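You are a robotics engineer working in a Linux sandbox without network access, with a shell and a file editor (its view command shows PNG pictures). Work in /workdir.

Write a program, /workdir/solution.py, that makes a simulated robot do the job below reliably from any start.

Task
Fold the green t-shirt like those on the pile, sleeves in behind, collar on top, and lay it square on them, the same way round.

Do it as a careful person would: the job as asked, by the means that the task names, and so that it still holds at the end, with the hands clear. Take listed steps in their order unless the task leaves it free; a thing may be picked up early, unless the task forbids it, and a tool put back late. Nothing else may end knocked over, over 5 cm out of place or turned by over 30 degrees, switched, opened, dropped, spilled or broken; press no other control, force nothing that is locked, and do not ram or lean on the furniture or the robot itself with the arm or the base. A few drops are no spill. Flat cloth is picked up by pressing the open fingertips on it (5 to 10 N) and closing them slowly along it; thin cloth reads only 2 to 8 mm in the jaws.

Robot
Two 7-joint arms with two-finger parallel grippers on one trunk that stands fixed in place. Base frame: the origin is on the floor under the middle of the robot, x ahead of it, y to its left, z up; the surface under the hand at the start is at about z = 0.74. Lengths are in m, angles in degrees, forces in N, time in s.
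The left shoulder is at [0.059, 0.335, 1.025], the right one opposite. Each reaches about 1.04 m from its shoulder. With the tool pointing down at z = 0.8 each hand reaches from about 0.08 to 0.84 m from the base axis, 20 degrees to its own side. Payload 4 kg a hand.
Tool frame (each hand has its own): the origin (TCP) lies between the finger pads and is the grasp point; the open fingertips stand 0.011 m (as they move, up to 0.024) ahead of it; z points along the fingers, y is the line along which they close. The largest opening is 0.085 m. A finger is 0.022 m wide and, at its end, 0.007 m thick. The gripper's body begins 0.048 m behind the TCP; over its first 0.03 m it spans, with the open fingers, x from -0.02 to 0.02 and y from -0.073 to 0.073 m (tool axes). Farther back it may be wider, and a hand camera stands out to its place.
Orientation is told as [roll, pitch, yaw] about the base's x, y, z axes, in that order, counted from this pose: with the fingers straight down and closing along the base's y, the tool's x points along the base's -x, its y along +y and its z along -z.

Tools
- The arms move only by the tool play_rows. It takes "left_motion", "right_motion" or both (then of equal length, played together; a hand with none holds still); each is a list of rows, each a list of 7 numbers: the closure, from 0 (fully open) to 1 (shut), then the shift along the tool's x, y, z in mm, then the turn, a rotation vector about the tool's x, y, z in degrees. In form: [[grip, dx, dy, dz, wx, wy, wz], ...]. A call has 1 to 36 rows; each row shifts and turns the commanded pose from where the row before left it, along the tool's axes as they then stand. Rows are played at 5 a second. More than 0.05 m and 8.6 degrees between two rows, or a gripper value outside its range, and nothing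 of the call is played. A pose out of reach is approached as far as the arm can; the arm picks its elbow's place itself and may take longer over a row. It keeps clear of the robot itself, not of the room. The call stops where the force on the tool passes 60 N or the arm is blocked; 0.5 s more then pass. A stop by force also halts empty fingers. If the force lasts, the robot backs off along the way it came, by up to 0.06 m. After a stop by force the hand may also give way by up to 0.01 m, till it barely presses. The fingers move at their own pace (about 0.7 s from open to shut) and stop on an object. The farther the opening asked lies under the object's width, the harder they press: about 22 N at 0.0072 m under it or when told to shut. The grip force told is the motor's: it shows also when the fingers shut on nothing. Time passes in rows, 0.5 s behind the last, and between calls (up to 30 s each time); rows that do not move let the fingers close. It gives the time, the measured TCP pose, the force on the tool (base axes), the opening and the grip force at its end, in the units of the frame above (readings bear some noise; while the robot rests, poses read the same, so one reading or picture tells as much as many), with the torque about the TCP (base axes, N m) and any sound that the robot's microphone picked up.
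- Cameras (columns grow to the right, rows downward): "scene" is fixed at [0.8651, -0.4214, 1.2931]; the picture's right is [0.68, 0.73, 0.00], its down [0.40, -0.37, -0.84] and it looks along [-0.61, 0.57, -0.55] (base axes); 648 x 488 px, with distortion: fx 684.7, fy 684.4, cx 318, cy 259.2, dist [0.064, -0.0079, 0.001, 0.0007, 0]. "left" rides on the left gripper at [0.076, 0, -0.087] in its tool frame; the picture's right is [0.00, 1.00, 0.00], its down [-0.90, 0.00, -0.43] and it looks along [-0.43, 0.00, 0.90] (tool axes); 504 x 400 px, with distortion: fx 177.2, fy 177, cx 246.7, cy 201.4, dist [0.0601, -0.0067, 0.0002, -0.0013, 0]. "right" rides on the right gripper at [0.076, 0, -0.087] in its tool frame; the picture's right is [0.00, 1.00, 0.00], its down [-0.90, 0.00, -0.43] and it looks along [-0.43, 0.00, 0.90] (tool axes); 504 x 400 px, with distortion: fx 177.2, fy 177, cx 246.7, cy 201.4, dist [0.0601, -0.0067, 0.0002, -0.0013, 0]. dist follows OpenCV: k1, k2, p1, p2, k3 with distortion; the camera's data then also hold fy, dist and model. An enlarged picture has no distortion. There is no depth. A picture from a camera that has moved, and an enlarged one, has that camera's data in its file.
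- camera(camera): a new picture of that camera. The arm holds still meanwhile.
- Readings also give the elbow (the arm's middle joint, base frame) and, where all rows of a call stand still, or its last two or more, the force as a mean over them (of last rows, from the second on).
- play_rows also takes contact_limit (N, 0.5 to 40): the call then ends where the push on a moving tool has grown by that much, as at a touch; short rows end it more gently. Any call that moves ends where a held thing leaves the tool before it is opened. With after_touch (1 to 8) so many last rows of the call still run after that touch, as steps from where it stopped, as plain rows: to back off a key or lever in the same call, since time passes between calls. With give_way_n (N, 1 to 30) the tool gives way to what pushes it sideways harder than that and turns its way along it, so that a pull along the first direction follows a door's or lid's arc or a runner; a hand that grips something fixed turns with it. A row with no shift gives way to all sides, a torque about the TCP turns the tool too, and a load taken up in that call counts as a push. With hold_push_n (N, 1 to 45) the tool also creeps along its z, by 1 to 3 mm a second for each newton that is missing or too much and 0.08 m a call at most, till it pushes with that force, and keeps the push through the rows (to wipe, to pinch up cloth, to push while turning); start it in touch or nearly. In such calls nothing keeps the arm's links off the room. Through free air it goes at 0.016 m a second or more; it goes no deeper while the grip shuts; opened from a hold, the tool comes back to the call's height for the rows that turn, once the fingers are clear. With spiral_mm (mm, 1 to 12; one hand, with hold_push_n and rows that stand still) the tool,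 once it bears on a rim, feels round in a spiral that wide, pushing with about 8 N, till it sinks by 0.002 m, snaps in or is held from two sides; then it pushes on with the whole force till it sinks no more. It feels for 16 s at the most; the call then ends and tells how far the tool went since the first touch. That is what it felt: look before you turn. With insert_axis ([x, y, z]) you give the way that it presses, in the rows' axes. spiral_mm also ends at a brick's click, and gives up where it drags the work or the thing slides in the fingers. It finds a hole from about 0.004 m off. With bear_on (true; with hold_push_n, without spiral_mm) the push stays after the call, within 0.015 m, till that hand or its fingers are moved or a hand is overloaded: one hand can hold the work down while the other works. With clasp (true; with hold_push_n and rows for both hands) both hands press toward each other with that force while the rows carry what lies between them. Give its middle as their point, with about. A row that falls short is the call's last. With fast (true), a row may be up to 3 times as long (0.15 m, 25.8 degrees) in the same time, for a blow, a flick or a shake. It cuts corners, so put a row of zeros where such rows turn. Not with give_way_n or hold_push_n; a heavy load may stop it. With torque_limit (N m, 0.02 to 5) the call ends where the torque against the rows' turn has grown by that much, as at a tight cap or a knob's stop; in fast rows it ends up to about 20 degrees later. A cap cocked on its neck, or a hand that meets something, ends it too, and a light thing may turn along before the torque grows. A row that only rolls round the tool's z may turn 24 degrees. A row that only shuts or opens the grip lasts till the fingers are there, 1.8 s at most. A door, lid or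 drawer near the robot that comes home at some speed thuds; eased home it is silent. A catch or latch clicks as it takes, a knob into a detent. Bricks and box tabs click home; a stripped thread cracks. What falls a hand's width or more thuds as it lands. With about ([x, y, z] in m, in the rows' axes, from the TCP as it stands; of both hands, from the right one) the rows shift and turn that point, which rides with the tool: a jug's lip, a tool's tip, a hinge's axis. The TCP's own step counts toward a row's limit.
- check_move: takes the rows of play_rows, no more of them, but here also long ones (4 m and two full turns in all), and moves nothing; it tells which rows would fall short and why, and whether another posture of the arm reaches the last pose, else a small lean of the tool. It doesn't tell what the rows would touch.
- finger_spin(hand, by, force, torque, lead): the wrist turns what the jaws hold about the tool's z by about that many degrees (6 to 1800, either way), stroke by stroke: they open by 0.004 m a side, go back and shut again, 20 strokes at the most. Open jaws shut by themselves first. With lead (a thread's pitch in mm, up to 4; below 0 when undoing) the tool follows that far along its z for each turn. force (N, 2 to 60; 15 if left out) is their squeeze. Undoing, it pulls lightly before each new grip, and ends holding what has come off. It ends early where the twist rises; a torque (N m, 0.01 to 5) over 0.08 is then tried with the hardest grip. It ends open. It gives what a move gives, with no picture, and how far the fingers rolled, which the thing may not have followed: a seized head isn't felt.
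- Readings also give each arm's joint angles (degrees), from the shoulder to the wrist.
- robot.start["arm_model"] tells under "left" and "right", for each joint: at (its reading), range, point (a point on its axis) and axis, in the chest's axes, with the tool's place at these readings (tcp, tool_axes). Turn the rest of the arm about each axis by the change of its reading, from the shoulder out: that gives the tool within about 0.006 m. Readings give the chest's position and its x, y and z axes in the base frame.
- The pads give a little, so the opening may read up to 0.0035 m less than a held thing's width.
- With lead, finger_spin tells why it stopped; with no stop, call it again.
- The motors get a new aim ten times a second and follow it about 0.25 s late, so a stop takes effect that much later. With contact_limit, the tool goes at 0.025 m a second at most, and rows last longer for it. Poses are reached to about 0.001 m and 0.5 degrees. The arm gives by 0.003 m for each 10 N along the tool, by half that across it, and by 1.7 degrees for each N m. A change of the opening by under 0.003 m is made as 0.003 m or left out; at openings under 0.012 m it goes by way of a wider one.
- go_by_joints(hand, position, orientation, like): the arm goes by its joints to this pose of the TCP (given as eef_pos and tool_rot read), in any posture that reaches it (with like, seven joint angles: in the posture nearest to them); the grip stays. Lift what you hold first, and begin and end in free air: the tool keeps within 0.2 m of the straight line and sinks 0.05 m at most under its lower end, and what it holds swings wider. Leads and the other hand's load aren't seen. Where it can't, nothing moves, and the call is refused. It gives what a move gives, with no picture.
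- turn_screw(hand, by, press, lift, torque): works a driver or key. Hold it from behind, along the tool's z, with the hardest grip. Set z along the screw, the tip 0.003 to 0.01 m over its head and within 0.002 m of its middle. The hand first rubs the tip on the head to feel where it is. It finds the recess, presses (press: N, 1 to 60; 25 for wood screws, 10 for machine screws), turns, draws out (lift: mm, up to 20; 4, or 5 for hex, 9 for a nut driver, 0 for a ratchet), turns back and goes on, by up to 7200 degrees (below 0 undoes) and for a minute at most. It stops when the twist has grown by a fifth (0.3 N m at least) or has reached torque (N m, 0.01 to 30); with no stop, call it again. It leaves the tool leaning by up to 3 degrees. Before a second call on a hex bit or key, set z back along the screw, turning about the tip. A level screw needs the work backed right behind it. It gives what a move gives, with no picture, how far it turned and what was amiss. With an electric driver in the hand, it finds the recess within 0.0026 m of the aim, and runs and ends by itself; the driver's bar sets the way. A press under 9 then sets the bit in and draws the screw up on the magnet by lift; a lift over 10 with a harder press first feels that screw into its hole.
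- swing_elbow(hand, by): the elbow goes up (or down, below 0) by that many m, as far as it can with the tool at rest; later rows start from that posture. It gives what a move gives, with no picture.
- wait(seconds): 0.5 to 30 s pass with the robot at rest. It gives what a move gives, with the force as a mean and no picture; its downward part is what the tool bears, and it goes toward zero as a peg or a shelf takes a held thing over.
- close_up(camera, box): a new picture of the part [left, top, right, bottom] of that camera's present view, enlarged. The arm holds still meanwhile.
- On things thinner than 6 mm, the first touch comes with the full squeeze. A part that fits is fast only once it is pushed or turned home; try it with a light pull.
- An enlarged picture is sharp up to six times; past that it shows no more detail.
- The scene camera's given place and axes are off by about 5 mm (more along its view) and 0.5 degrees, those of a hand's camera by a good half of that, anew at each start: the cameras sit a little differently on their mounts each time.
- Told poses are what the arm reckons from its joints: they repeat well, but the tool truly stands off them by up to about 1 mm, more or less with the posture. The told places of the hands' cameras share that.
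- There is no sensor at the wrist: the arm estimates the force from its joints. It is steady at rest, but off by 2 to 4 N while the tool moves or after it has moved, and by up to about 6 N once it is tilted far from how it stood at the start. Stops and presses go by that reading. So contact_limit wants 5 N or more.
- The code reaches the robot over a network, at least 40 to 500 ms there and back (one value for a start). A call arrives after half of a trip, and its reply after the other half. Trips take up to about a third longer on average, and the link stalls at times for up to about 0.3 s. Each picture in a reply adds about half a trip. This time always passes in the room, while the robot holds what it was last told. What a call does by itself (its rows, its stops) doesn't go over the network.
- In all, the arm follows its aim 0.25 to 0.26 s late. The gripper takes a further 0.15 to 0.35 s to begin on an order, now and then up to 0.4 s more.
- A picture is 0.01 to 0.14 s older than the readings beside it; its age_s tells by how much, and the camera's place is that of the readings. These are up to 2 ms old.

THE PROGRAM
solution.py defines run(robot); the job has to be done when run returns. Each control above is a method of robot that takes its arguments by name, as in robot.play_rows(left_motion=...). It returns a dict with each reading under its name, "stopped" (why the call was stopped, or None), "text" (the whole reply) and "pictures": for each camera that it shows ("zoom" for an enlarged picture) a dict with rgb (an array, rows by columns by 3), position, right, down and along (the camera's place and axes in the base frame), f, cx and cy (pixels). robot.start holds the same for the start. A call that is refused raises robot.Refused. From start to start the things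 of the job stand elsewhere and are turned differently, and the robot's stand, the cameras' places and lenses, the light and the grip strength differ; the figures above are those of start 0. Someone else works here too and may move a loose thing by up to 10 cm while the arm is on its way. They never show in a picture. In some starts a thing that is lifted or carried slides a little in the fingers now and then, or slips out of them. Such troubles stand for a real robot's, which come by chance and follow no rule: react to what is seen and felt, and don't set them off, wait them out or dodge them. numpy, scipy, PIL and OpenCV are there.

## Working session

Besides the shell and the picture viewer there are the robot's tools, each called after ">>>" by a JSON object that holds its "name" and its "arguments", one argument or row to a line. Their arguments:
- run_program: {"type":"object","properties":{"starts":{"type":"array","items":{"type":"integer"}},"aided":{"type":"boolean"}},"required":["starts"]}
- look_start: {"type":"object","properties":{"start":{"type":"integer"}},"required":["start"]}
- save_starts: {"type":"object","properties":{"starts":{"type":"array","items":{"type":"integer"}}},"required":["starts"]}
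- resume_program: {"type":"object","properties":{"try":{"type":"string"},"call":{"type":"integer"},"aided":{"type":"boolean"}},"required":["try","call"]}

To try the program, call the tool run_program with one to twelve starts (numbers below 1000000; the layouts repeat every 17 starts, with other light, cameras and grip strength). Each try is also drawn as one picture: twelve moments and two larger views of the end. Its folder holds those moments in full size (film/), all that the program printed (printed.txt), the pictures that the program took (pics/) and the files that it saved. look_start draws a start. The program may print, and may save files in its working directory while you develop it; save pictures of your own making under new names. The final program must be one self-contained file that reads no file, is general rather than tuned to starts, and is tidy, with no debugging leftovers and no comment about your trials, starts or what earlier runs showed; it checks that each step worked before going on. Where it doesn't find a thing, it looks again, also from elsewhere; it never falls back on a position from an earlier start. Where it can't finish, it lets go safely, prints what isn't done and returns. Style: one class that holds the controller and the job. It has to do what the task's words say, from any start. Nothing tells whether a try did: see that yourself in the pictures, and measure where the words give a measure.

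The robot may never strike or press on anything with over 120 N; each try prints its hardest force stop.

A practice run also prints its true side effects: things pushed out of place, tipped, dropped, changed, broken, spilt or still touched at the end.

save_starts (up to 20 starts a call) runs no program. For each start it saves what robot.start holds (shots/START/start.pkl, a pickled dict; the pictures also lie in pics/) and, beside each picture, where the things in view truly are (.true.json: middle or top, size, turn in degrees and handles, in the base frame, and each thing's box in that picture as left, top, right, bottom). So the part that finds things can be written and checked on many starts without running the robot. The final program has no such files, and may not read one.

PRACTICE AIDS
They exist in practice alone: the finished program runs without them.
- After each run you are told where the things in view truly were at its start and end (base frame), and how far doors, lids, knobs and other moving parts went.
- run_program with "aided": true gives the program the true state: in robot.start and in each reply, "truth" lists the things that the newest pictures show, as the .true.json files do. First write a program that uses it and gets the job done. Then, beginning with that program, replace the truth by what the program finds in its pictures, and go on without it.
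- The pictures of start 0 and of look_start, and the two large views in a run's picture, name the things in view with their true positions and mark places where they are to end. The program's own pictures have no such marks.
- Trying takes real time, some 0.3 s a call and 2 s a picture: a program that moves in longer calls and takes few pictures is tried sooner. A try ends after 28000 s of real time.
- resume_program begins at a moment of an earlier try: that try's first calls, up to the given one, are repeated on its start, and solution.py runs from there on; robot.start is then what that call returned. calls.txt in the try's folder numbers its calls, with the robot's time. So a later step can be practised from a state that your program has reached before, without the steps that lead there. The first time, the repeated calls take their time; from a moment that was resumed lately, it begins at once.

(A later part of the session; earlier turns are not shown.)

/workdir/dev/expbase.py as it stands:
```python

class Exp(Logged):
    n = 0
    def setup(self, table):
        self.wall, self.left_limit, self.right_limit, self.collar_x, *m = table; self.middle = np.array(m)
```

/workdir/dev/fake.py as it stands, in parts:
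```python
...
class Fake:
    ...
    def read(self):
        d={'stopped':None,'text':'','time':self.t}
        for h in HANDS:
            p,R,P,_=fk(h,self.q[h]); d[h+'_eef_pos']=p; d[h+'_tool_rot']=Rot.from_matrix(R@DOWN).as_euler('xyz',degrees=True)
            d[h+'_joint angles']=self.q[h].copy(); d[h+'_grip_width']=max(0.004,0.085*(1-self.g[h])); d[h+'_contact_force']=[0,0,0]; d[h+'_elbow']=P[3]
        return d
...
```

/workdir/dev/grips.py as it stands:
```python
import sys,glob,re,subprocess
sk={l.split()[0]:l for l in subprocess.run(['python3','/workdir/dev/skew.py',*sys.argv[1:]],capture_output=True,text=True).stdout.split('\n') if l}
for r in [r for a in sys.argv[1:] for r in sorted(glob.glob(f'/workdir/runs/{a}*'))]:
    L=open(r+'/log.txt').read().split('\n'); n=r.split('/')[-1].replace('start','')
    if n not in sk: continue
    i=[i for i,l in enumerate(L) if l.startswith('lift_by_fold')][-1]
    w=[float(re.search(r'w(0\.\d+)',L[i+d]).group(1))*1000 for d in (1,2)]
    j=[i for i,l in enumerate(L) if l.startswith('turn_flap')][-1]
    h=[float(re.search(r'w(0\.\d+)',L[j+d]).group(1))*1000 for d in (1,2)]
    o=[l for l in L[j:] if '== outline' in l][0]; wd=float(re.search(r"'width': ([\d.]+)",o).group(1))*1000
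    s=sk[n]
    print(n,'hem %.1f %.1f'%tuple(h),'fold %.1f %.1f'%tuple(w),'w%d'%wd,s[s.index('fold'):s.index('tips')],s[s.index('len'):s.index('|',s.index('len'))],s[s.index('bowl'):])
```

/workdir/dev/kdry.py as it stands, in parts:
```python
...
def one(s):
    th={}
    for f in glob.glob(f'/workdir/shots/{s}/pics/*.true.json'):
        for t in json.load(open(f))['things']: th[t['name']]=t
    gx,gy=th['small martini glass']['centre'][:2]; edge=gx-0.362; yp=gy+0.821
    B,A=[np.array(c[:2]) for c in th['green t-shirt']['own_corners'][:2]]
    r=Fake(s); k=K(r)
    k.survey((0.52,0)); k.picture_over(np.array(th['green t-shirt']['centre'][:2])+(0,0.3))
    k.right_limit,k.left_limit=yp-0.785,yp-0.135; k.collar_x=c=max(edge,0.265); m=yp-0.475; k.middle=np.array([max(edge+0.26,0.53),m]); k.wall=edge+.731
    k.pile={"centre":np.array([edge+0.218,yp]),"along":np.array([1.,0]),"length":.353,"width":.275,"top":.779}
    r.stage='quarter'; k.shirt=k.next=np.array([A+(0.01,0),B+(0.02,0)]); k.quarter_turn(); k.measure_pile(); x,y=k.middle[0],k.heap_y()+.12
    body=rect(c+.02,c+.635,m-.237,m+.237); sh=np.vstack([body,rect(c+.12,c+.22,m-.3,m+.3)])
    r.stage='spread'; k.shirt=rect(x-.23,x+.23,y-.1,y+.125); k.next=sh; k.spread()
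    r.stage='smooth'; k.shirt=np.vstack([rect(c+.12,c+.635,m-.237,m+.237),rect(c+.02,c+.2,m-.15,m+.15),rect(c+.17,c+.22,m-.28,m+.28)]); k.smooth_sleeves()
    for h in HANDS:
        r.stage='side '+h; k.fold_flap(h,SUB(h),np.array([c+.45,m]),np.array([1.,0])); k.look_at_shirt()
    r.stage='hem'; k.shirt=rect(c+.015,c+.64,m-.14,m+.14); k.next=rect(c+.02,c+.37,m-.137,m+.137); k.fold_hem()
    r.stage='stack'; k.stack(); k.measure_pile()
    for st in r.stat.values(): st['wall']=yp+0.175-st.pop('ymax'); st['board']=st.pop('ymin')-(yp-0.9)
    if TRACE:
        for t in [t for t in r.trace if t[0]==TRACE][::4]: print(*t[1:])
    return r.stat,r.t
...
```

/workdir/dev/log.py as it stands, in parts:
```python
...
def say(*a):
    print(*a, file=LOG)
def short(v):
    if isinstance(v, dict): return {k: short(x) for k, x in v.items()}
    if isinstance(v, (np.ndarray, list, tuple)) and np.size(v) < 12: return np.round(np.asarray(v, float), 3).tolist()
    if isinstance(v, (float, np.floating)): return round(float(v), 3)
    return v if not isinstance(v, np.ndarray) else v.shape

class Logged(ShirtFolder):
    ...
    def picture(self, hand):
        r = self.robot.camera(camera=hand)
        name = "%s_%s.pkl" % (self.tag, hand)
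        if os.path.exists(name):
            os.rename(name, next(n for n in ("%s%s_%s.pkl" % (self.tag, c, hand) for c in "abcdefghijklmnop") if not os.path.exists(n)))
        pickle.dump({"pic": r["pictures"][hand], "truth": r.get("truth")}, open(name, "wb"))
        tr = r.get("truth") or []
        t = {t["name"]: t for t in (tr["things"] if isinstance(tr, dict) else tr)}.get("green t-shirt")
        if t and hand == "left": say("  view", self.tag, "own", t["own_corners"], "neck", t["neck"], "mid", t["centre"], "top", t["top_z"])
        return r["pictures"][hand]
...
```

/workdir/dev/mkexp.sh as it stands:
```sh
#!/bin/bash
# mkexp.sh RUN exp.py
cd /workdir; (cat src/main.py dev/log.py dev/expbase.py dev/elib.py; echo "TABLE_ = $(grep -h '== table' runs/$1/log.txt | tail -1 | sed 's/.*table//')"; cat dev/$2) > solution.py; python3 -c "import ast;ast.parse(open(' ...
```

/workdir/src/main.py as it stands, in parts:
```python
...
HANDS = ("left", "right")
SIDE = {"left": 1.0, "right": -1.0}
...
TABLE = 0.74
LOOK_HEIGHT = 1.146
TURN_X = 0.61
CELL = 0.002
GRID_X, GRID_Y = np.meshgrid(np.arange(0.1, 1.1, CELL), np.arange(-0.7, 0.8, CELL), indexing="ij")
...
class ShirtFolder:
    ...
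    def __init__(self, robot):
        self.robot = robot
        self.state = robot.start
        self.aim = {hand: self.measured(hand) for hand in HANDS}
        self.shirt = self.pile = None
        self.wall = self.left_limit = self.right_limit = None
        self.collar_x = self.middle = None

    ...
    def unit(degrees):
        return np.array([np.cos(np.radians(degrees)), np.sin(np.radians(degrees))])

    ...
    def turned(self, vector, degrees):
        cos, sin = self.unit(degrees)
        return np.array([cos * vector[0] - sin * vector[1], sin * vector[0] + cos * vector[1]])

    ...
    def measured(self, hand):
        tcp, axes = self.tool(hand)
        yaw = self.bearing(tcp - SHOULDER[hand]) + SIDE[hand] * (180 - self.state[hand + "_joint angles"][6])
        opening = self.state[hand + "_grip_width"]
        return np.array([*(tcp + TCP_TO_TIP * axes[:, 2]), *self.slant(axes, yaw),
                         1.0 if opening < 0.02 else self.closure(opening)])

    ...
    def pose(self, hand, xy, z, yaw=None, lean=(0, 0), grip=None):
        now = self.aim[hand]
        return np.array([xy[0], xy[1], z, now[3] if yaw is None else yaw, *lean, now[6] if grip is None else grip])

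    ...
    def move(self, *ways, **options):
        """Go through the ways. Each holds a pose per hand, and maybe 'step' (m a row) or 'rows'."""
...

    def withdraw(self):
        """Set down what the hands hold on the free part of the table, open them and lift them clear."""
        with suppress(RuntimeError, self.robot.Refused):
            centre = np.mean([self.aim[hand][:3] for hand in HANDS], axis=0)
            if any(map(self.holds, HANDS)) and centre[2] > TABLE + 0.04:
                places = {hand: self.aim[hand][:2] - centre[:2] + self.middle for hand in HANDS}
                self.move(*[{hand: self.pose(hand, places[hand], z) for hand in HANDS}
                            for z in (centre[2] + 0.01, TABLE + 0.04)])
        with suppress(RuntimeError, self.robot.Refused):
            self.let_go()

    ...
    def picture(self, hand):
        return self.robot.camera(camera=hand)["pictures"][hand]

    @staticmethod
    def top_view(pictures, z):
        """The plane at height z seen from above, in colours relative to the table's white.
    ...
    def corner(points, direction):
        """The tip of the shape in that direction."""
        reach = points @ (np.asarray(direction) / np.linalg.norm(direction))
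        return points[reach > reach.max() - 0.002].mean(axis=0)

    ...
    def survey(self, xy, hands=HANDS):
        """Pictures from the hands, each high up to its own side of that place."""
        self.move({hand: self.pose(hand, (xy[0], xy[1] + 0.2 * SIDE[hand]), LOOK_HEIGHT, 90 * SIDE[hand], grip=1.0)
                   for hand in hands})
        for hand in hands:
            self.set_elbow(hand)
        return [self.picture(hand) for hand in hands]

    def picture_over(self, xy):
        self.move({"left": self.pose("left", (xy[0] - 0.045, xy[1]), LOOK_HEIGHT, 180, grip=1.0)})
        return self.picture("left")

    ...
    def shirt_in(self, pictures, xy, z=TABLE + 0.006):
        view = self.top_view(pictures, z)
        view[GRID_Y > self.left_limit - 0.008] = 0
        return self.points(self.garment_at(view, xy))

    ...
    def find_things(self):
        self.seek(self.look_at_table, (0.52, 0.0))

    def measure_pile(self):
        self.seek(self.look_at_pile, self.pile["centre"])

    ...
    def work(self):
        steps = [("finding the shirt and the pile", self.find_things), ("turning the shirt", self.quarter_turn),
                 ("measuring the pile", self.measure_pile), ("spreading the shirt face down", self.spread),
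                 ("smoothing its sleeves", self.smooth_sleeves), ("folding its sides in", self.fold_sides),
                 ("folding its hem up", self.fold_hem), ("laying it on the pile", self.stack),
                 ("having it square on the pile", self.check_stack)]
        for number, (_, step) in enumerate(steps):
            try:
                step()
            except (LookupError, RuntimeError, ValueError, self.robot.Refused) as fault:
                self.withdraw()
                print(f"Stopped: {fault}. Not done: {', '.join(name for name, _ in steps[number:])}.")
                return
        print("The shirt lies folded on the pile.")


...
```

```bash
cd /workdir; python3 dev/final.py 049; python3 dev/skew.py 049; python3 dev/profs.py 049 | tail -4; python3 dev/fprof.py 049 | tail -7; python3 dev/grips.py 049 | cut -c1-40
```

```text
049_start154 L+1 R+2 far-3 near+16 281x365 (277x352)
049_start155 L+8 R+15 far+10 near+8 300x368 (275x349)
049_start156 L+8 R-4 far-8 near+27 283x372 (278x353)
049_start158 L+4 R+7 far-2 near-2 290x349 (278x353)
049_start159 L+3 R+16 far+13 near+10 295x373 (275x349)
049_start160 L-2 R+8 far+16 near-9 284x357 (277x350)
049_start163 L+8 R+2 far-7 near+19 287x363 (276x351)
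049_start165 L+5 R+17 far+1 near+20 298x370 (274x348)
049_start166 L+2 R+4 far+13 near+12 281x376 (275x350)
049_start167 L+2 R+20 far+16 near+5 300x375 (278x353)
049_start168 L+0 R+0 far+4 near+6 276x361 (276x350)
049_start169 L-3 R+19 far+5 near+2 291x357 (275x349)
049_154  pile 420 379 | al  -3 fold  -8 tips  +4 mid +1 +1 neck  -6 len 335 | text -13 near +12 bowl -11 txt  -8 bx -8 sh 138 -141 far 173 near -195 len 368
049_155  pile 409 330 | al -25 fold -10 tips -30 mid +0 +0 neck -11 len 330 | text -22 near +30 bowl  -5 txt  +0 bx  4 sh 148 -155 far 186 near -184 len 371
049_156  pile 469 427 | al -29 fold  +0 tips +20 mid +1 +1 neck  -3 len 330 | text +12 near +59 bowl  +0 txt  -1 bx-15 sh 146 -133 far 169 near -207 len 377
049_158  pile 423 375 | al -27 fold +26 tips +54 mid +0 +0 neck -10 len 322 | text +13 near  +0 bowl  +0 txt  -3 bx -5 sh 145 -144 far 173 near -176 len 350
049_159  pile 424 427 | al  -7 fold  -2 tips  +0 mid -1 +0 neck  +2 len 343 | text -27 near -26 bowl  +1 txt  +3 bx  7 sh 142 -155 far 189 near -186 len 376
049_160  pile 531 329 | al -16 fold +18 tips +40 mid +0 +0 neck  +1 len 334 | text  +3 near  +0 bowl  -9 txt  -8 bx 18 sh 136 -147 far 190 near -167 len 357
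049_163  pile 416 527 | al  +5 fold  -8 tips -22 mid -5 -1 neck  +2 len 318 | text  -2 near +33 bowl  -8 txt  -9 bx-15 sh 145 -142 far 169 near -195 len 364
049_165  pile 518 533 | al  +2 fold  -8 tips  +7 mid +1 +1 neck  -2 len 336 | text  -5 near -10 bowl -14 txt  -8 bx -1 sh 144 -157 far 180 near -198 len 378
049_166  pile 419 476 | al -32 fold  +4 tips  +9 mid +0 +0 neck  -2 len 340 | text -20 near  +6 bowl  +0 txt  +2 bx  8 sh 141 -142 far 188 near -190 len 379
049_167  pile 425 533 | al -15 fold -20 tips -23 mid +0 +0 neck  +2 len 343 | text -32 near  -7 bowl -12 txt -10 bx 13 sh 142 -158 far 192 near -182 len 375
049_168  pile 418 327 | al -62 fold +19 tips +85 mid +1 +0 neck +11 len 328 | text -14 near +11 bowl  -1 txt  +0 bx  2 sh 142 -137 far 181 near -185 len 366
049_169  pile 414 534 | al -40 fold  +3 tips +15 mid +0 +0 neck  +1 len 331 | text -26 near  -2 bowl  -5 txt  -2 bx  3 sh 135 -159 far 182 near -181 len 363
mean     pile 440 433 | al -21 fold  +0 tips +13 mid +0 +0 neck  -1 len 332 | text -11 near  +8 bowl  -5 txt  -3 bx  0 sh 142 -147 far 181 near -187 len 369
sd       pile  40  81 | al +18 fold +13 tips +32 mid +1 +0 neck  +5 len   7 | text +14 near +22 bowl  +5 txt  +4 bx 10 sh   3    8 far   7 near   10 len   8
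L5 mean -10  -8  -7  -8  -8  -9 -11 -19 sd  +3  +2  +2  +2  +3  +4  +5  +7
L mean -12  -9  -7  -8  -8  -9 -11 -18 sd  +3  +2  +2  +2  +3  +4  +5  +7
R mean -12  -9  -8  -9 -11 -12 -15 -20 sd  +5  +3  +3  +3  +5  +5  +5  +5
W mean -24 -18 -15 -17 -19 -21 -27 -39 sd  +7  +5  +5  +4  +5  +7  +8  +9
049_start169 [[129, 131, 130, 134, 136, 133, 133], [-131, -139, -146, -154, -157, -159, -159]] 299
(-0.15, -0.1, -0.05, 0, 0.05, 0.1, 0.135)
L [132. 134. 137. 141. 143. 140. 137.] [2. 3. 5. 5. 4. 4. 4.]
R [-134. -137. -141. -145. -147. -148. -144.] [ 3.  4.  6.  8.  8.  9. 10.]
W [266. 271. 278. 286. 290. 288. 281.] [ 4.  5.  7.  8.  9.  9. 10.]
pile [[ 139.  137.  135.  136.  138.  139.  139.]
 [-137. -135. -136. -138. -139. -139. -137.]]
049_154 hem 5.1 7.2 fold 8.4 7.2 w247 fo
049_155 hem 6.1 7.2 fold 6.1 7.6 w260 fo
049_156 hem 4.4 4.8 fold 7.1 7.6 w257 fo
049_158 hem 6.0 8.8 fold 7.2 5.6 w260 fo
049_159 hem 3.1 4.8 fold 7.5 8.8 w262 fo
049_160 hem 5.5 7.6 fold 6.0 6.9 w257 fo
049_163 hem 3.6 7.2 fold 7.2 6.8 w258 fo
049_165 hem 3.9 6.2 fold 6.6 6.6 w254 fo
049_166 hem 4.4 4.8 fold 7.2 6.8 w250 fo
049_167 hem 2.5 5.3 fold 7.5 5.5 w264 fo
049_168 hem 7.5 6.5 fold 6.8 7.5 w249 fo
049_169 hem 7.3 8.9 fold 6.5 6.5 w257 fo
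```

View /workdir/pics/f.png

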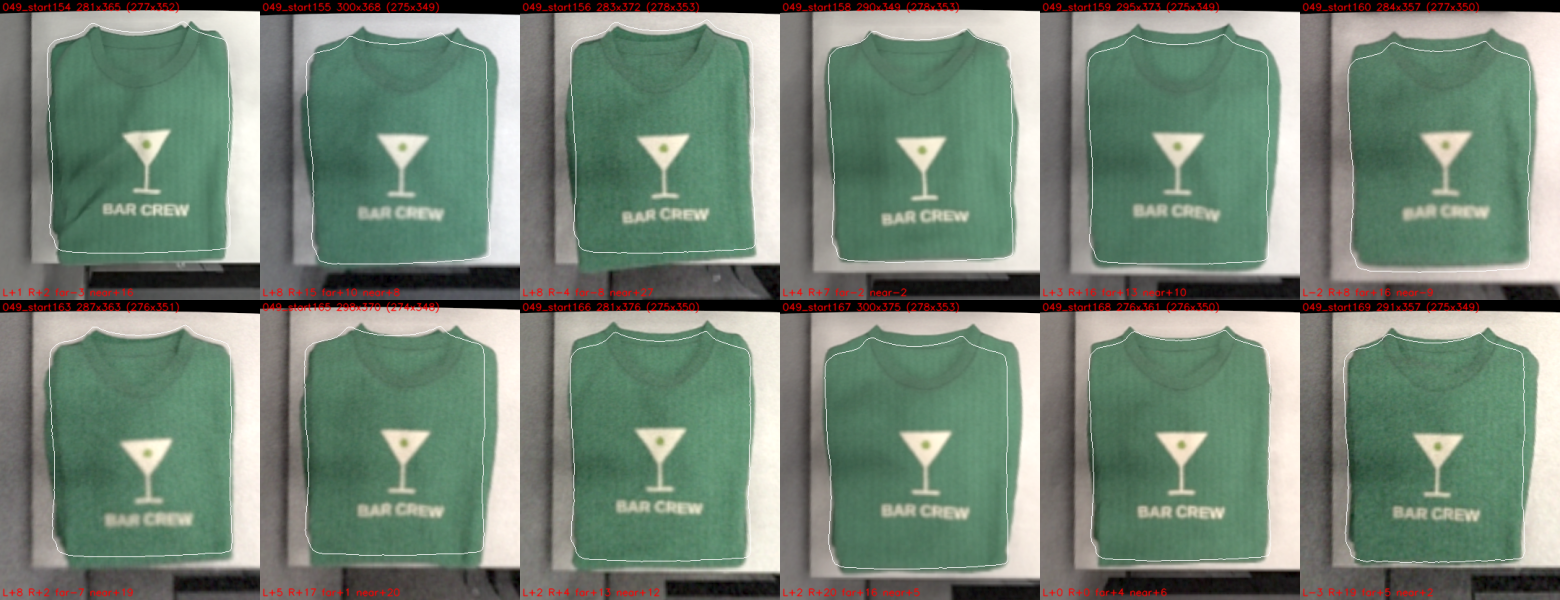

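```bash
cd /workdir && python3 dev/stages.py 049 v6:0.22:0.62:0.2:0.755; python3 dev/fprof.py 049 | head -12 | cut -c10-; grep -c "^draw_in" runs/049*/log.txt | cut -c15- | tr '\n' ' '; grep -c "^square_fold" runs/049*/log.txt | cut -c15- | tr '\n' ' '
```

```text
154 [[133, 132, 138, 141, 138, 134, 133], [-131, -132, -136, -141, -144, -140, -137]] 285
155 [[131, 133, 141, 148, 149, 139, 132], [-132, -137, -143, -146, -150, -155, -154]] 305
156 [[137, 143, 146, 149, 148, 139, 137], [-136, -133, -132, -131, -132, -133, -133]] 287
158 [[133, 133, 138, 143, 144, 145, 143], [-141, -141, -142, -147, -148, -141, -133]] 294
159 [[132, 139, 139, 141, 143, 143, 142], [-134, -141, -147, -151, -155, -157, -152]] 300
160 [[128, 132, 130, 131, 137, 138, 136], [-134, -134, -139, -143, -146, -148, -142]] 286
163 [[131, 133, 142, 147, 146, 148, 133], [-137, -138, -138, -139, -142, -142, -137]] 290
165 [[133, 135, 141, 145, 147, 139, 133], [-137, -143, -151, -157, -157, -157, -155]] 304
166 [[133, 134, 134, 136, 142, 142, 137], [-129, -130, -134, -140, -142, -142, -139]] 286
167 [[130, 131, 132, 139, 142, 141, 141], [-134, -143, -150, -155, -160, -159, -158]] 305
168 [[132, 132, 137, 141, 141, 142, 138], [-134, -134, -135, -135, -137, -138, -132]] 283
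169 [[129, 131, 130, 134, 136, 133, 133], [-131, -139, -146, -154, -157, -159, -159]] 299
154/log.txt:2 155/log.txt:3 156/log.txt:4 158/log.txt:3 159/log.txt:3 160/log.txt:1 163/log.txt:4 165/log.txt:4 166/log.txt:2 167/log.txt:4 168/log.txt:2 169/log.txt:0 154/log.txt:1 155/log.txt:0 156/log.txt:0 158/log.txt:2 159/log.txt:2 160/log.txt:0 163/log.txt:2 165/log.txt:0 166/log.txt:1 167/log.txt:2 168/log.txt:1 169/log.txt:2 
```

View /workdir/pics/o.png

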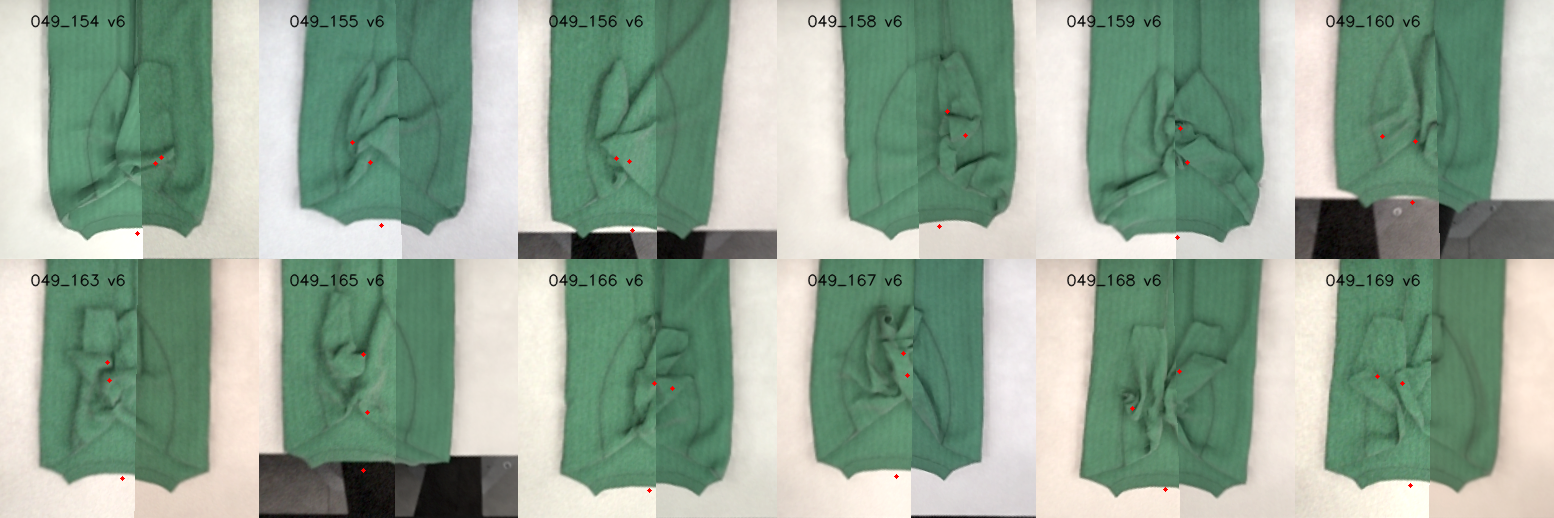

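```bash
cd /workdir && python3 - <<'E'
s=open('src/main.py').read()
s=s.replace("LOOK_HEIGHT = 1.146\n","LOOK_HEIGHT, LOOK_ASIDE, CAMERA_OUT = 1.146, 0.2, 0.076\n")
s=s.replace("(xy[0], xy[1] + 0.2 * SIDE[hand]), LOOK_HEIGHT, 90 * SIDE[hand], grip=1.0)\n                   for hand in hands})",
            "xy + LOOK_ASIDE * self.unit(90 * SIDE[hand]), LOOK_HEIGHT, 90 * SIDE[hand],\n                                   grip=1.0) for hand in hands})")
s=s.replace('''        self.shirt = self.pile = None
''','''        self.camera_error = {hand: np.zeros(2) for hand in HANDS}
        self.shirt = self.pile = None
''')
s=s.replace('''        return self.robot.camera(camera=hand)["pictures"][hand]
''','''        picture = self.robot.camera(camera=hand)["pictures"][hand]
        error = self.turned(self.camera_error[hand], self.aim[hand][3])
        return {**picture, "position": picture["position"] - np.r_[error, 0]}
''')
s=s.replace('''    def measure_pile(self):
''','''    def calibrate_cameras(self):
        """A hand's camera sits a little off its told place. Turning it on the spot shows how far."""
        xy = self.shirt.mean(axis=0)
        spots = {hand: xy + (0, (LOOK_ASIDE - CAMERA_OUT) * SIDE[hand]) for hand in HANDS}
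        pictures = dict(zip(HANDS, self.survey(xy)))
        self.move({hand: self.pose(hand, spots[hand] - (CAMERA_OUT, 0), LOOK_HEIGHT, 180 * SIDE[hand])
                   for hand in HANDS})
        for hand, (x, y) in spots.items():
            patch = np.ix_(np.abs(GRID_X[:, 0] - x) < 0.2, np.abs(GRID_Y[0] - y) < 0.2)
            views = [self.top_view([picture], TABLE + 0.006)[patch] for picture in (pictures[hand], self.picture(hand))]
            before, after = (np.maximum(view[..., 1] - view[..., 0], 0) / (view.sum(axis=2) + 0.25) for view in views)
            _, match, _, peak = cv2.minMaxLoc(cv2.matchTemplate(before, after[12:-12, 12:-12], cv2.TM_CCOEFF_NORMED))
            if match > 0.8:
                self.camera_error[hand] = self.turned(np.subtract(peak[::-1], 12) * CELL, -45 * SIDE[hand]) / np.sqrt(2)

    def measure_pile(self):
''')
s=s.replace('''        steps = [("finding the shirt and the pile", self.find_things), ("turning the shirt", self.quarter_turn),
                 ("measuring the pile", self.measure_pile), ("spreading the shirt face down", self.spread),
                 ("smoothing its sleeves", self.smooth_sleeves), ("folding its sides in", self.fold_sides),
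                 ("folding its hem up", self.fold_hem), ("laying it on the pile", self.stack),
                 ("having it square on the pile", self.check_stack)]''','''        steps = [("finding the shirt and the pile", self.find_things),
                 ("calibrating the cameras", self.calibrate_cameras),
                 ("turning the shirt", self.quarter_turn),
                 ("measuring the pile", self.measure_pile),
                 ("spreading the shirt face down", self.spread),
                 ("smoothing its sleeves", self.smooth_sleeves),
                 ("folding its sides in", self.fold_sides),
                 ("folding its hem up", self.fold_hem),
                 ("laying it on the pile", self.stack),
                 ("having it square on the pile", self.check_stack)]''')
open('src/main.py','w').write(s)
l=open('dev/log.py').read()
l=l.replace('''        r = self.robot.camera(camera=hand)
        name =''','''        r = self.robot.camera(camera=hand)
        p = r["pictures"][hand]; p["position"] = p["position"] - np.r_[self.turned(self.camera_error[hand], self.aim[hand][3]), 0]
        name =''')
l=l.replace('''    def withdraw(self):''','''    def calibrate_cameras(self):
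        self.tag = "c"; super().calibrate_cameras(); say("  == cameras", {h: (1000 * e).round(1).tolist() for h, e in self.camera_error.items()})
    def withdraw(self):''')
open('dev/log.py','w').write(l)
E
cat > dev/e54.py <<'E'
def run(robot):
    k = Logged(robot); k.state = robot.wait(seconds=0.5); k.aim = {h: k.measured(h) for h in HANDS}
    def both(t):
        k.tag = t; ps = k.survey(k.shirt.mean(axis=0))
        print(t, [(1000 * k.corner(k.shirt_in([p], k.shirt.mean(axis=0)), (1, SIDE[h]))).round().tolist() for p, h in zip(ps, HANDS)])
        k.measure_pile(); print(short(k.pile))
    k.find_things(); both("a"); k.calibrate_cameras(); print(k.camera_error); both("b")
E
dev/mkexp.sh 049_start160 e54.py
```

```text
(no output)
```

>>> {"name": "resume_program", "arguments": {
  "try": "049_start160",
  "call": 1,
  "aided": true
}}

```text
start 160: the program ran to its end; ended at 44 s after 26 calls; force stops 0; side effects: none; picture: runs/050_start160/film.png
truly, at the start (base frame, m): green t-shirt middle [0.538, -0.135, 0.753], its own corners (two of the hem, then the upper outer ends) [[0.718, -0.372, 0.742], [0.747, 0.051, 0.741], [0.43, 0.129, 0.75], [0.414, -0.359, 0.778]], the middle of its top edge [0.402, -0.115, 0.742], 46% lying open; small martini glass middle [0.667, -0.495, 0.796], turned 90.0 degrees; folded green t-shirt middle [0.523, 0.326, 0.769], turned -89.0 degrees; folded green t-shirt middle [0.541, 0.331, 0.749], turned -91.0 degrees; carafe stopper middle [0.66, -0.568, 0.758], turned 90.0 degrees; napkin middle [0.479, -0.595, 0.74], its own corners [[0.345, -0.459, 0.741], [0.341, -0.719, 0.742], [0.604, -0.726, 0.741], [0.608, -0.466, 0.741]], 100% lying open; small holder middle [0.66, -0.596, 0.746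], turned -90.0 degrees; atomiser cap middle [0.66, -0.622, 0.764], turned 90.0 degrees; copper cup middle [0.667, -0.696, 0.761], turned 90.0 degrees
truly, at the end (base frame, m): green t-shirt middle [0.538, -0.135, 0.753], its own corners (two of the hem, then the upper outer ends) [[0.718, -0.372, 0.742], [0.747, 0.051, 0.741], [0.43, 0.129, 0.75], [0.414, -0.359, 0.778]], the middle of its top edge [0.402, -0.115, 0.742], 46% lying open; folded green t-shirt middle [0.523, 0.326, 0.769], turned -89.0 degrees; small martini glass middle [0.667, -0.495, 0.796], turned 90.0 degrees; folded green t-shirt middle [0.541, 0.331, 0.749], turned -91.0 degrees
a [[759.0, 39.0], [744.0, -361.0]]
{'centre': [0.53, 0.329], 'along': [1.0, 0.009], 'length': 0.35, 'width': 0.274, 'top': 0.779}
{'left': array([-0.008, -0.002]), 'right': array([-0.005,  0.001])}
b [[758.0, 47.0], [743.0, -366.0]]
{'centre': [0.522, 0.327], 'along': [1.0, 0.012], 'length': 0.351, 'width': 0.274, 'top': 0.777}
```

>>> {"name": "resume_program", "arguments": {
  "try": "049_start167",
  "call": 1,
  "aided": true
}}

```text
start 167: the program ran to its end; ended at 44 s after 27 calls; force stops 0; side effects: none; picture: runs/051_start167/film.png
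truly, at the start (base frame, m): green t-shirt middle [0.414, 0.036, 0.753], its own corners (two of the hem, then the upper outer ends) [[0.634, -0.165, 0.742], [0.584, 0.253, 0.741], [0.26, 0.276, 0.75], [0.332, -0.208, 0.778]], the middle of its top edge [0.276, 0.031, 0.742], 45% lying open; folded green t-shirt middle [0.424, 0.526, 0.769], turned -89.0 degrees; folded green t-shirt middle [0.441, 0.531, 0.749], turned -91.0 degrees; laundry basket middle [0.78, 0.54, 0.777], turned -90.0 degrees; small martini glass middle [0.567, -0.295, 0.796], turned 90.0 degrees
truly, at the end (base frame, m): green t-shirt middle [0.414, 0.036, 0.753], its own corners (two of the hem, then the upper outer ends) [[0.634, -0.165, 0.742], [0.584, 0.253, 0.741], [0.26, 0.276, 0.75], [0.332, -0.208, 0.778]], the middle of its top edge [0.276, 0.031, 0.742], 45% lying open; folded green t-shirt middle [0.424, 0.526, 0.769], turned -89.0 degrees; small martini glass middle [0.567, -0.295, 0.796], turned 90.0 degrees; folded green t-shirt middle [0.441, 0.531, 0.749], turned -91.0 degrees
a [[601.0, 252.0], [657.0, -151.0]]
{'centre': [0.425, 0.531], 'along': [1.0, 0.01], 'length': 0.353, 'width': 0.274, 'top': 0.778}
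{'left': array([-0.002, -0.004]), 'right': array([-0.004,  0.002])}
b [[596.0, 253.0], [655.0, -155.0]]
{'centre': [0.424, 0.527], 'along': [1.0, 0.011], 'length': 0.351, 'width': 0.274, 'top': 0.781}
```

```bash
cd /workdir && python3 - <<'E'
s=open('src/main.py').read()
s=s.replace(''' -45 * SIDE[hand]) / np.sqrt(2)
''',''' -45 * SIDE[hand]) / np.sqrt(2)
        self.find_things()
''')
open('src/main.py','w').write(s)
k=open('dev/kdry.py').read()
k=k.replace("    r.stage='quarter'","    xy=np.array(th['green t-shirt']['centre'][:2]); k.survey(xy); k.move({h:k.pose(h,xy+(-.076,.124*SIDE[h]),LOOK_HEIGHT,180*SIDE[h]) for h in HANDS}); k.survey((0.52,0)); k.picture_over(xy+(0,0.3))\n    r.stage='quarter'")
open('dev/kdry.py','w').write(k)
E
python3 dev/kdry.py 7 12 2 16 | head -2; cp src/main.py src/main_052.py; cat src/main.py dev/log.py > solution.py
```

```text
start      err 0.000(7) clear 0.248(16) cam 0.216(16) q4 89(2) q6lo 74(2) q6hi 102(7) q7 156(12) q3 74(7) wall 0.166(7) low 0.371(2)
quarter    err 0.000(7) clear 0.198(12) cam 0.200(7) q4 119(2) q6lo 13(2) q6hi 103(7) q7 113(7) q3 49(7) wall 0.166(7) low 0.092(7)
```

>>> {"name": "run_program", "arguments": {
  "starts": [170,172,173,174,177,178,179,181,182,184,185,186],
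  "aided": true
}}

```text
start 170: the program ran to its end; ended at 273 s after 130 calls; force stops 0; side effects: none; picture: runs/052_start170/film.png
truly, at the start (base frame, m): green t-shirt middle [0.545, -0.055, 0.753], its own corners (two of the hem, then the upper outer ends) [[0.748, -0.273, 0.742], [0.734, 0.151, 0.741], [0.41, 0.195, 0.751], [0.444, -0.291, 0.777]], the middle of its top edge [0.408, -0.049, 0.742], 45% lying open; folded green t-shirt middle [0.524, 0.426, 0.769], turned -89.0 degrees; folded green t-shirt middle [0.541, 0.431, 0.749], turned -91.0 degrees; small martini glass middle [0.667, -0.395, 0.796], turned 90.0 degrees; carafe stopper middle [0.66, -0.468, 0.758], turned 90.0 degrees; napkin middle [0.478, -0.495, 0.74], its own corners [[0.345, -0.359, 0.741], [0.341, -0.619, 0.742], [0.604, -0.626, 0.741], [0.608, -0.366, 0.741]], 100% lying open; small holder middle [0.66, -0.496, 0.746], turned -90.0 degrees
truly, at the end (base frame, m): green t-shirt middle [0.506, 0.419, 0.792], its own corners (two of the hem, then the upper outer ends) [[0.627, 0.477, 0.784], [0.637, 0.357, 0.781], [0.59, 0.377, 0.805], [0.612, 0.452, 0.8]], the middle of its top edge [0.688, 0.403, 0.781], 30% lying open; folded green t-shirt middle [0.523, 0.426, 0.769], turned -89.0 degrees; small martini glass middle [0.667, -0.395, 0.796], turned 90.0 degrees
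The shirt lies folded on the pile.

start 172: the program ran to its end; ended at 309 s after 133 calls; force stops 0; side effects: none; picture: runs/052_start172/film.png
truly, at the start (base frame, m): green t-shirt middle [0.42, -0.125, 0.753], its own corners (two of the hem, then the upper outer ends) [[0.604, -0.359, 0.742], [0.624, 0.061, 0.741], [0.308, 0.136, 0.751], [0.299, -0.351, 0.777]], the middle of its top edge [0.284, -0.107, 0.742], 45% lying open; small martini glass middle [0.567, -0.495, 0.796], turned 90.0 degrees; carafe stopper middle [0.56, -0.568, 0.758], turned 90.0 degrees; folded green t-shirt middle [0.409, 0.33, 0.769], turned -88.0 degrees; folded green t-shirt middle [0.425, 0.336, 0.749], turned -90.0 degrees
truly, at the end (base frame, m): green t-shirt middle [0.386, 0.328, 0.793], its own corners (two of the hem, then the upper outer ends) [[0.488, 0.412, 0.781], [0.516, 0.244, 0.781], [0.43, 0.28, 0.788], [0.482, 0.34, 0.792]], the middle of its top edge [0.581, 0.326, 0.781], 29% lying open; folded green t-shirt middle [0.409, 0.33, 0.769], turned -88.0 degrees; folded green t-shirt middle [0.425, 0.336, 0.749], turned -90.0 degrees
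The shirt lies folded on the pile.

start 173: the program ran to its end; ended at 299 s after 132 calls; force stops 0; side effects: none; picture: runs/052_start173/film.png
truly, at the start (base frame, m): green t-shirt middle [0.497, -0.049, 0.753], its own corners (two of the hem, then the upper outer ends) [[0.69, -0.276, 0.742], [0.697, 0.148, 0.741], [0.376, 0.208, 0.75], [0.385, -0.28, 0.777]], the middle of its top edge [0.361, -0.036, 0.742], 45% lying open; folded green t-shirt middle [0.473, 0.426, 0.769], turned -89.0 degrees; folded green t-shirt middle [0.491, 0.431, 0.749], turned -91.0 degrees; small martini glass middle [0.617, -0.395, 0.796], turned 90.0 degrees; carafe stopper middle [0.61, -0.468, 0.758], turned 90.0 degrees; napkin middle [0.429, -0.495, 0.74], its own corners [[0.295, -0.359, 0.741], [0.291, -0.619, 0.742], [0.554, -0.626, 0.741], [0.558, -0.366, 0.741]], 100% lying open; small holder middle [0.61, -0.496, 0.746], turned -90.0 degrees; atomiser cap middle [0.61, -0.522, 0.764], turned 90.0 degrees; laundry basket middle [0.83, 0.44, 0.777], turned -90.0 degrees
truly, at the end (base frame, m): green t-shirt middle [0.456, 0.423, 0.794], its own corners (two of the hem, then the upper outer ends) [[0.579, 0.471, 0.783], [0.608, 0.366, 0.788], [0.501, 0.42, 0.785], [0.543, 0.429, 0.795]], the middle of its top edge [0.634, 0.422, 0.781], 27% lying open; small martini glass middle [0.617, -0.395, 0.796], turned 90.0 degrees; folded green t-shirt middle [0.473, 0.426, 0.769], turned -89.0 degrees; folded green t-shirt middle [0.491, 0.431, 0.749], turned -91.0 degrees
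The shirt lies folded on the pile.

start 174: the program ran to its end; ended at 337 s after 136 calls; force stops 0; side effects: none; picture: runs/052_start174/film.png
truly, at the start (base frame, m): green t-shirt middle [0.498, -0.004, 0.753], its own corners (two of the hem, then the upper outer ends) [[0.702, -0.221, 0.742], [0.684, 0.2, 0.741], [0.362, 0.246, 0.75], [0.398, -0.241, 0.777]], the middle of its top edge [0.361, 0.001, 0.742], 45% lying open; folded green t-shirt middle [0.46, 0.479, 0.769], turned -90.0 degrees; folded green t-shirt middle [0.477, 0.482, 0.749], turned -93.0 degrees; small martini glass middle [0.617, -0.345, 0.796], turned 90.0 degrees
truly, at the end (base frame, m): green t-shirt middle [0.442, 0.478, 0.792], its own corners (two of the hem, then the upper outer ends) [[0.564, 0.559, 0.781], [0.562, 0.404, 0.781], [0.536, 0.473, 0.792], [0.519, 0.476, 0.804]], the middle of its top edge [0.631, 0.481, 0.781], 30% lying open; small martini glass middle [0.617, -0.345, 0.796], turned 90.0 degrees; folded green t-shirt middle [0.46, 0.479, 0.769], turned -90.0 degrees; napkin middle [0.429, -0.445, 0.74], its own corners [[0.295, -0.309, 0.741], [0.291, -0.569, 0.742], [0.554, -0.576, 0.741], [0.558, -0.316, 0.741]], 100% lying open
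The shirt lies folded on the pile.

start 177: the program ran to its end; ended at 291 s after 136 calls; force stops 0; side effects: none; picture: runs/052_start177/film.png
truly, at the start (base frame, m): green t-shirt middle [0.538, -0.135, 0.753], its own corners (two of the hem, then the upper outer ends) [[0.718, -0.372, 0.742], [0.747, 0.051, 0.741], [0.43, 0.129, 0.75], [0.414, -0.359, 0.778]], the middle of its top edge [0.402, -0.115, 0.742], 46% lying open; small martini glass middle [0.667, -0.495, 0.796], turned 90.0 degrees; folded green t-shirt middle [0.523, 0.326, 0.769], turned -89.0 degrees; folded green t-shirt middle [0.541, 0.331, 0.749], turned -91.0 degrees; carafe stopper middle [0.66, -0.568, 0.758], turned 90.0 degrees; napkin middle [0.479, -0.595, 0.74], its own corners [[0.345, -0.459, 0.741], [0.341, -0.719, 0.742], [0.604, -0.726, 0.741], [0.608, -0.466, 0.741]], 100% lying open; atomiser cap middle [0.66, -0.622, 0.764], turned 90.0 degrees; small holder middle [0.66, -0.596, 0.746], turned -90.0 degrees; copper cup middle [0.667, -0.696, 0.761], turned 90.0 degrees
truly, at the end (base frame, m): green t-shirt middle [0.516, 0.326, 0.792], its own corners (two of the hem, then the upper outer ends) [[0.655, 0.412, 0.781], [0.629, 0.249, 0.79], [0.575, 0.292, 0.793], [0.613, 0.341, 0.8]], the middle of its top edge [0.702, 0.335, 0.781], 30% lying open; folded green t-shirt middle [0.523, 0.326, 0.769], turned -89.0 degrees; folded green t-shirt middle [0.541, 0.331, 0.749], turned -91.0 degrees
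The shirt lies folded on the pile.

start 178: the program ran to its end; ended at 289 s after 137 calls; force stops 0; side effects: none; picture: runs/052_start178/film.png
truly, at the start (base frame, m): green t-shirt middle [0.42, 0.023, 0.753], its own corners (two of the hem, then the upper outer ends) [[0.624, -0.194, 0.742], [0.606, 0.226, 0.741], [0.285, 0.273, 0.75], [0.32, -0.213, 0.778]], the middle of its top edge [0.283, 0.028, 0.742], 45% lying open; small martini glass middle [0.567, -0.345, 0.796], turned 90.0 degrees; carafe stopper middle [0.56, -0.418, 0.758], turned 90.0 degrees; small holder middle [0.56, -0.446, 0.746], turned -90.0 degrees; atomiser cap middle [0.56, -0.472, 0.764], turned 90.0 degrees; folded green t-shirt middle [0.415, 0.482, 0.769], turned -89.0 degrees; napkin middle [0.378, -0.445, 0.74], its own corners [[0.245, -0.309, 0.741], [0.241, -0.569, 0.742], [0.504, -0.576, 0.741], [0.508, -0.316, 0.741]], 100% lying open; folded green t-shirt middle [0.433, 0.488, 0.749], turned -91.0 degrees; copper cup middle [0.567, -0.546, 0.761], turned 90.0 degrees
truly, at the end (base frame, m): green t-shirt middle [0.393, 0.476, 0.794], its own corners (two of the hem, then the upper outer ends) [[0.515, 0.558, 0.782], [0.519, 0.429, 0.781], [0.472, 0.406, 0.792], [0.443, 0.444, 0.798]], the middle of its top edge [0.581, 0.484, 0.781], 28% lying open; small martini glass middle [0.567, -0.345, 0.796], turned 90.0 degrees; folded green t-shirt middle [0.415, 0.482, 0.769], turned -89.0 degrees; folded green t-shirt middle [0.433, 0.488, 0.749], turned -91.0 degrees
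The shirt lies folded on the pile.

start 179: the program ran to its end; ended at 285 s after 143 calls; force stops 0; side effects: none; picture: runs/052_start179/film.png
truly, at the start (base frame, m): green t-shirt middle [0.485, -0.132, 0.753], its own corners (two of the hem, then the upper outer ends) [[0.673, -0.363, 0.742], [0.688, 0.06, 0.741], [0.368, 0.127, 0.751], [0.368, -0.361, 0.777]], the middle of its top edge [0.349, -0.117, 0.742], 45% lying open; small martini glass middle [0.617, -0.495, 0.796], turned 90.0 degrees; carafe stopper middle [0.61, -0.568, 0.758], turned 90.0 degrees; folded green t-shirt middle [0.474, 0.332, 0.769], turned -88.0 degrees; atomiser cap middle [0.61, -0.622, 0.764], turned 90.0 degrees; small holder middle [0.61, -0.596, 0.746], turned -90.0 degrees; napkin middle [0.429, -0.595, 0.74], its own corners [[0.295, -0.459, 0.741], [0.291, -0.719, 0.742], [0.554, -0.726, 0.741], [0.558, -0.466, 0.741]], 100% lying open; folded green t-shirt middle [0.491, 0.338, 0.749], turned -90.0 degrees; copper cup middle [0.617, -0.696, 0.761], turned 90.0 degrees
truly, at the end (base frame, m): green t-shirt middle [0.462, 0.33, 0.794], its own corners (two of the hem, then the upper outer ends) [[0.585, 0.388, 0.785], [0.608, 0.248, 0.781], [0.501, 0.367, 0.784], [0.557, 0.354, 0.806]], the middle of its top edge [0.644, 0.329, 0.781], 28% lying open; folded green t-shirt middle [0.475, 0.332, 0.769], turned -88.0 degrees; folded green t-shirt middle [0.491, 0.338, 0.749], turned -90.0 degrees
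The shirt lies folded on the pile.

start 181: the program ran to its end; ended at 287 s after 129 calls; force stops 0; side effects: none; picture: runs/052_start181/film.png
truly, at the start (base frame, m): green t-shirt middle [0.539, -0.054, 0.753], its own corners (two of the hem, then the upper outer ends) [[0.74, -0.274, 0.742], [0.728, 0.147, 0.741], [0.407, 0.199, 0.75], [0.435, -0.289, 0.777]], the middle of its top edge [0.402, -0.046, 0.742], 45% lying open; folded green t-shirt middle [0.523, 0.424, 0.769], turned -86.0 degrees; small martini glass middle [0.667, -0.395, 0.796], turned 90.0 degrees; folded green t-shirt middle [0.538, 0.433, 0.749], turned -89.0 degrees; napkin middle [0.479, -0.495, 0.74], its own corners [[0.345, -0.359, 0.741], [0.341, -0.619, 0.742], [0.604, -0.626, 0.741], [0.608, -0.366, 0.741]], 100% lying open; carafe stopper middle [0.66, -0.468, 0.758], turned 90.0 degrees; small holder middle [0.66, -0.496, 0.746], turned -90.0 degrees; atomiser cap middle [0.66, -0.522, 0.764], turned 90.0 degrees
truly, at the end (base frame, m): green t-shirt middle [0.508, 0.427, 0.793], its own corners (two of the hem, then the upper outer ends) [[0.614, 0.505, 0.784], [0.641, 0.36, 0.791], [0.609, 0.425, 0.792], [0.599, 0.465, 0.801]], the middle of its top edge [0.693, 0.434, 0.781], 29% lying open; folded green t-shirt middle [0.524, 0.428, 0.769], turned -87.0 degrees; folded green t-shirt middle [0.539, 0.433, 0.749], turned -89.0 degrees; small martini glass middle [0.667, -0.395, 0.796], turned 90.0 degrees
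The shirt lies folded on the pile.

start 182: the program ran to its end; ended at 279 s after 133 calls; force stops 0; side effects: none; picture: runs/052_start182/film.png
truly, at the start (base frame, m): green t-shirt middle [0.556, 0.074, 0.753], its own corners (two of the hem, then the upper outer ends) [[0.743, -0.158, 0.742], [0.757, 0.263, 0.741], [0.44, 0.333, 0.751], [0.438, -0.154, 0.778]], the middle of its top edge [0.42, 0.09, 0.742], 45% lying open; small martini glass middle [0.667, -0.295, 0.796], turned 90.0 degrees; folded green t-shirt middle [0.523, 0.526, 0.769], turned -89.0 degrees; folded green t-shirt middle [0.54, 0.531, 0.749], turned -91.0 degrees; carafe stopper middle [0.66, -0.368, 0.758], turned 90.0 degrees; napkin middle [0.479, -0.395, 0.74], its own corners [[0.345, -0.259, 0.741], [0.341, -0.519, 0.742], [0.604, -0.526, 0.741], [0.608, -0.266, 0.741]], 100% lying open; small holder middle [0.66, -0.396, 0.746], turned -90.0 degrees; atomiser cap middle [0.66, -0.422, 0.764], turned 90.0 degrees
truly, at the end (base frame, m): green t-shirt middle [0.512, 0.521, 0.793], its own corners (two of the hem, then the upper outer ends) [[0.626, 0.576, 0.799], [0.637, 0.437, 0.792], [0.608, 0.526, 0.808], [0.602, 0.554, 0.785]], the middle of its top edge [0.703, 0.512, 0.781], 29% lying open; small martini glass middle [0.667, -0.295, 0.796], turned 90.0 degrees; folded green t-shirt middle [0.523, 0.526, 0.769], turned -89.0 degrees; napkin middle [0.479, -0.395, 0.74], its own corners [[0.345, -0.259, 0.741], [0.341, -0.519, 0.742], [0.604, -0.526, 0.741], [0.608, -0.266, 0.741]], 100% lying open; folded green t-shirt middle [0.54, 0.531, 0.749], turned -91.0 degrees; carafe stopper middle [0.66, -0.368, 0.758], turned 90.0 degrees
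The shirt lies folded on the pile.

start 184: the program ran to its end; ended at 308 s after 142 calls; force stops 0; side effects: none; picture: runs/052_start184/film.png
truly, at the start (base frame, m): green t-shirt middle [0.414, 0.036, 0.753], its own corners (two of the hem, then the upper outer ends) [[0.634, -0.165, 0.742], [0.584, 0.253, 0.741], [0.26, 0.276, 0.75], [0.332, -0.207, 0.778]], the middle of its top edge [0.276, 0.031, 0.742], 45% lying open; folded green t-shirt middle [0.423, 0.526, 0.769], turned -89.0 degrees; folded green t-shirt middle [0.44, 0.531, 0.749], turned -91.0 degrees; laundry basket middle [0.78, 0.54, 0.777], turned -90.0 degrees; small martini glass middle [0.567, -0.295, 0.796], turned 90.0 degrees
truly, at the end (base frame, m): green t-shirt middle [0.405, 0.524, 0.793], its own corners (two of the hem, then the upper outer ends) [[0.529, 0.609, 0.781], [0.521, 0.453, 0.781], [0.484, 0.517, 0.784], [0.491, 0.502, 0.8]], the middle of its top edge [0.601, 0.545, 0.781], 31% lying open; small martini glass middle [0.567, -0.295, 0.796], turned 90.0 degrees; napkin middle [0.378, -0.395, 0.74], its own corners [[0.245, -0.259, 0.741], [0.241, -0.519, 0.742], [0.504, -0.526, 0.741], [0.507, -0.266, 0.741]], 100% lying open; small holder middle [0.56, -0.396, 0.746], turned -90.0 degrees; atomiser cap middle [0.56, -0.422, 0.764], turned 90.0 degrees
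The shirt lies folded on the pile.

start 185: the program ran to its end; ended at 278 s after 124 calls; force stops 0; side effects: none; picture: runs/052_start185/film.png
truly, at the start (base frame, m): green t-shirt middle [0.453, -0.142, 0.753], its own corners (two of the hem, then the upper outer ends) [[0.653, -0.363, 0.742], [0.644, 0.058, 0.741], [0.324, 0.112, 0.75], [0.348, -0.376, 0.777]], the middle of its top edge [0.317, -0.133, 0.742], 45% lying open; small martini glass middle [0.567, -0.495, 0.796], turned 90.0 degrees; carafe stopper middle [0.56, -0.568, 0.758], turned 90.0 degrees; atomiser cap middle [0.56, -0.622, 0.764], turned 90.0 degrees; small holder middle [0.56, -0.596, 0.746], turned -90.0 degrees; napkin middle [0.379, -0.595, 0.74], its own corners [[0.245, -0.459, 0.741], [0.241, -0.719, 0.742], [0.504, -0.726, 0.741], [0.508, -0.466, 0.741]], 100% lying open; folded green t-shirt middle [0.421, 0.33, 0.769], turned -89.0 degrees; copper cup middle [0.567, -0.696, 0.761], turned 90.0 degrees; folded green t-shirt middle [0.438, 0.335, 0.749], turned -92.0 degrees; laundry basket middle [0.78, 0.34, 0.777], turned -90.0 degrees
truly, at the end (base frame, m): green t-shirt middle [0.4, 0.325, 0.793], its own corners (two of the hem, then the upper outer ends) [[0.542, 0.408, 0.781], [0.529, 0.262, 0.781], [0.487, 0.239, 0.805], [0.493, 0.333, 0.801]], the middle of its top edge [0.586, 0.31, 0.781], 29% lying open; folded green t-shirt middle [0.421, 0.33, 0.769], turned -89.0 degrees; folded green t-shirt middle [0.438, 0.335, 0.749], turned -92.0 degrees
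The shirt lies folded on the pile.

start 186: the program ran to its end; ended at 301 s after 131 calls; force stops 0; side effects: none; picture: runs/052_start186/film.png
truly, at the start (base frame, m): green t-shirt middle [0.404, 0.101, 0.753], its own corners (two of the hem, then the upper outer ends) [[0.599, -0.124, 0.742], [0.599, 0.296, 0.741], [0.279, 0.355, 0.752], [0.294, -0.132, 0.776]], the middle of its top edge [0.267, 0.111, 0.743], 45% lying open; folded green t-shirt middle [0.415, 0.533, 0.769], turned -89.0 degrees; folded green t-shirt middle [0.432, 0.538, 0.749], turned -92.0 degrees; small martini glass middle [0.567, -0.295, 0.796], turned 90.0 degrees
truly, at the end (base frame, m): green t-shirt middle [0.392, 0.532, 0.794], its own corners (two of the hem, then the upper outer ends) [[0.489, 0.584, 0.783], [0.54, 0.493, 0.788], [0.449, 0.471, 0.788], [0.447, 0.561, 0.793]], the middle of its top edge [0.577, 0.525, 0.781], 28% lying open; small martini glass middle [0.567, -0.295, 0.796], turned 90.0 degrees; folded green t-shirt middle [0.415, 0.533, 0.769], turned -89.0 degrees; napkin middle [0.378, -0.395, 0.74], its own corners [[0.245, -0.259, 0.741], [0.241, -0.519, 0.742], [0.504, -0.526, 0.741], [0.508, -0.266, 0.741]], 100% lying open; folded green t-shirt middle [0.432, 0.538, 0.749], turned -92.0 degrees
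The shirt lies folded on the pile.
```

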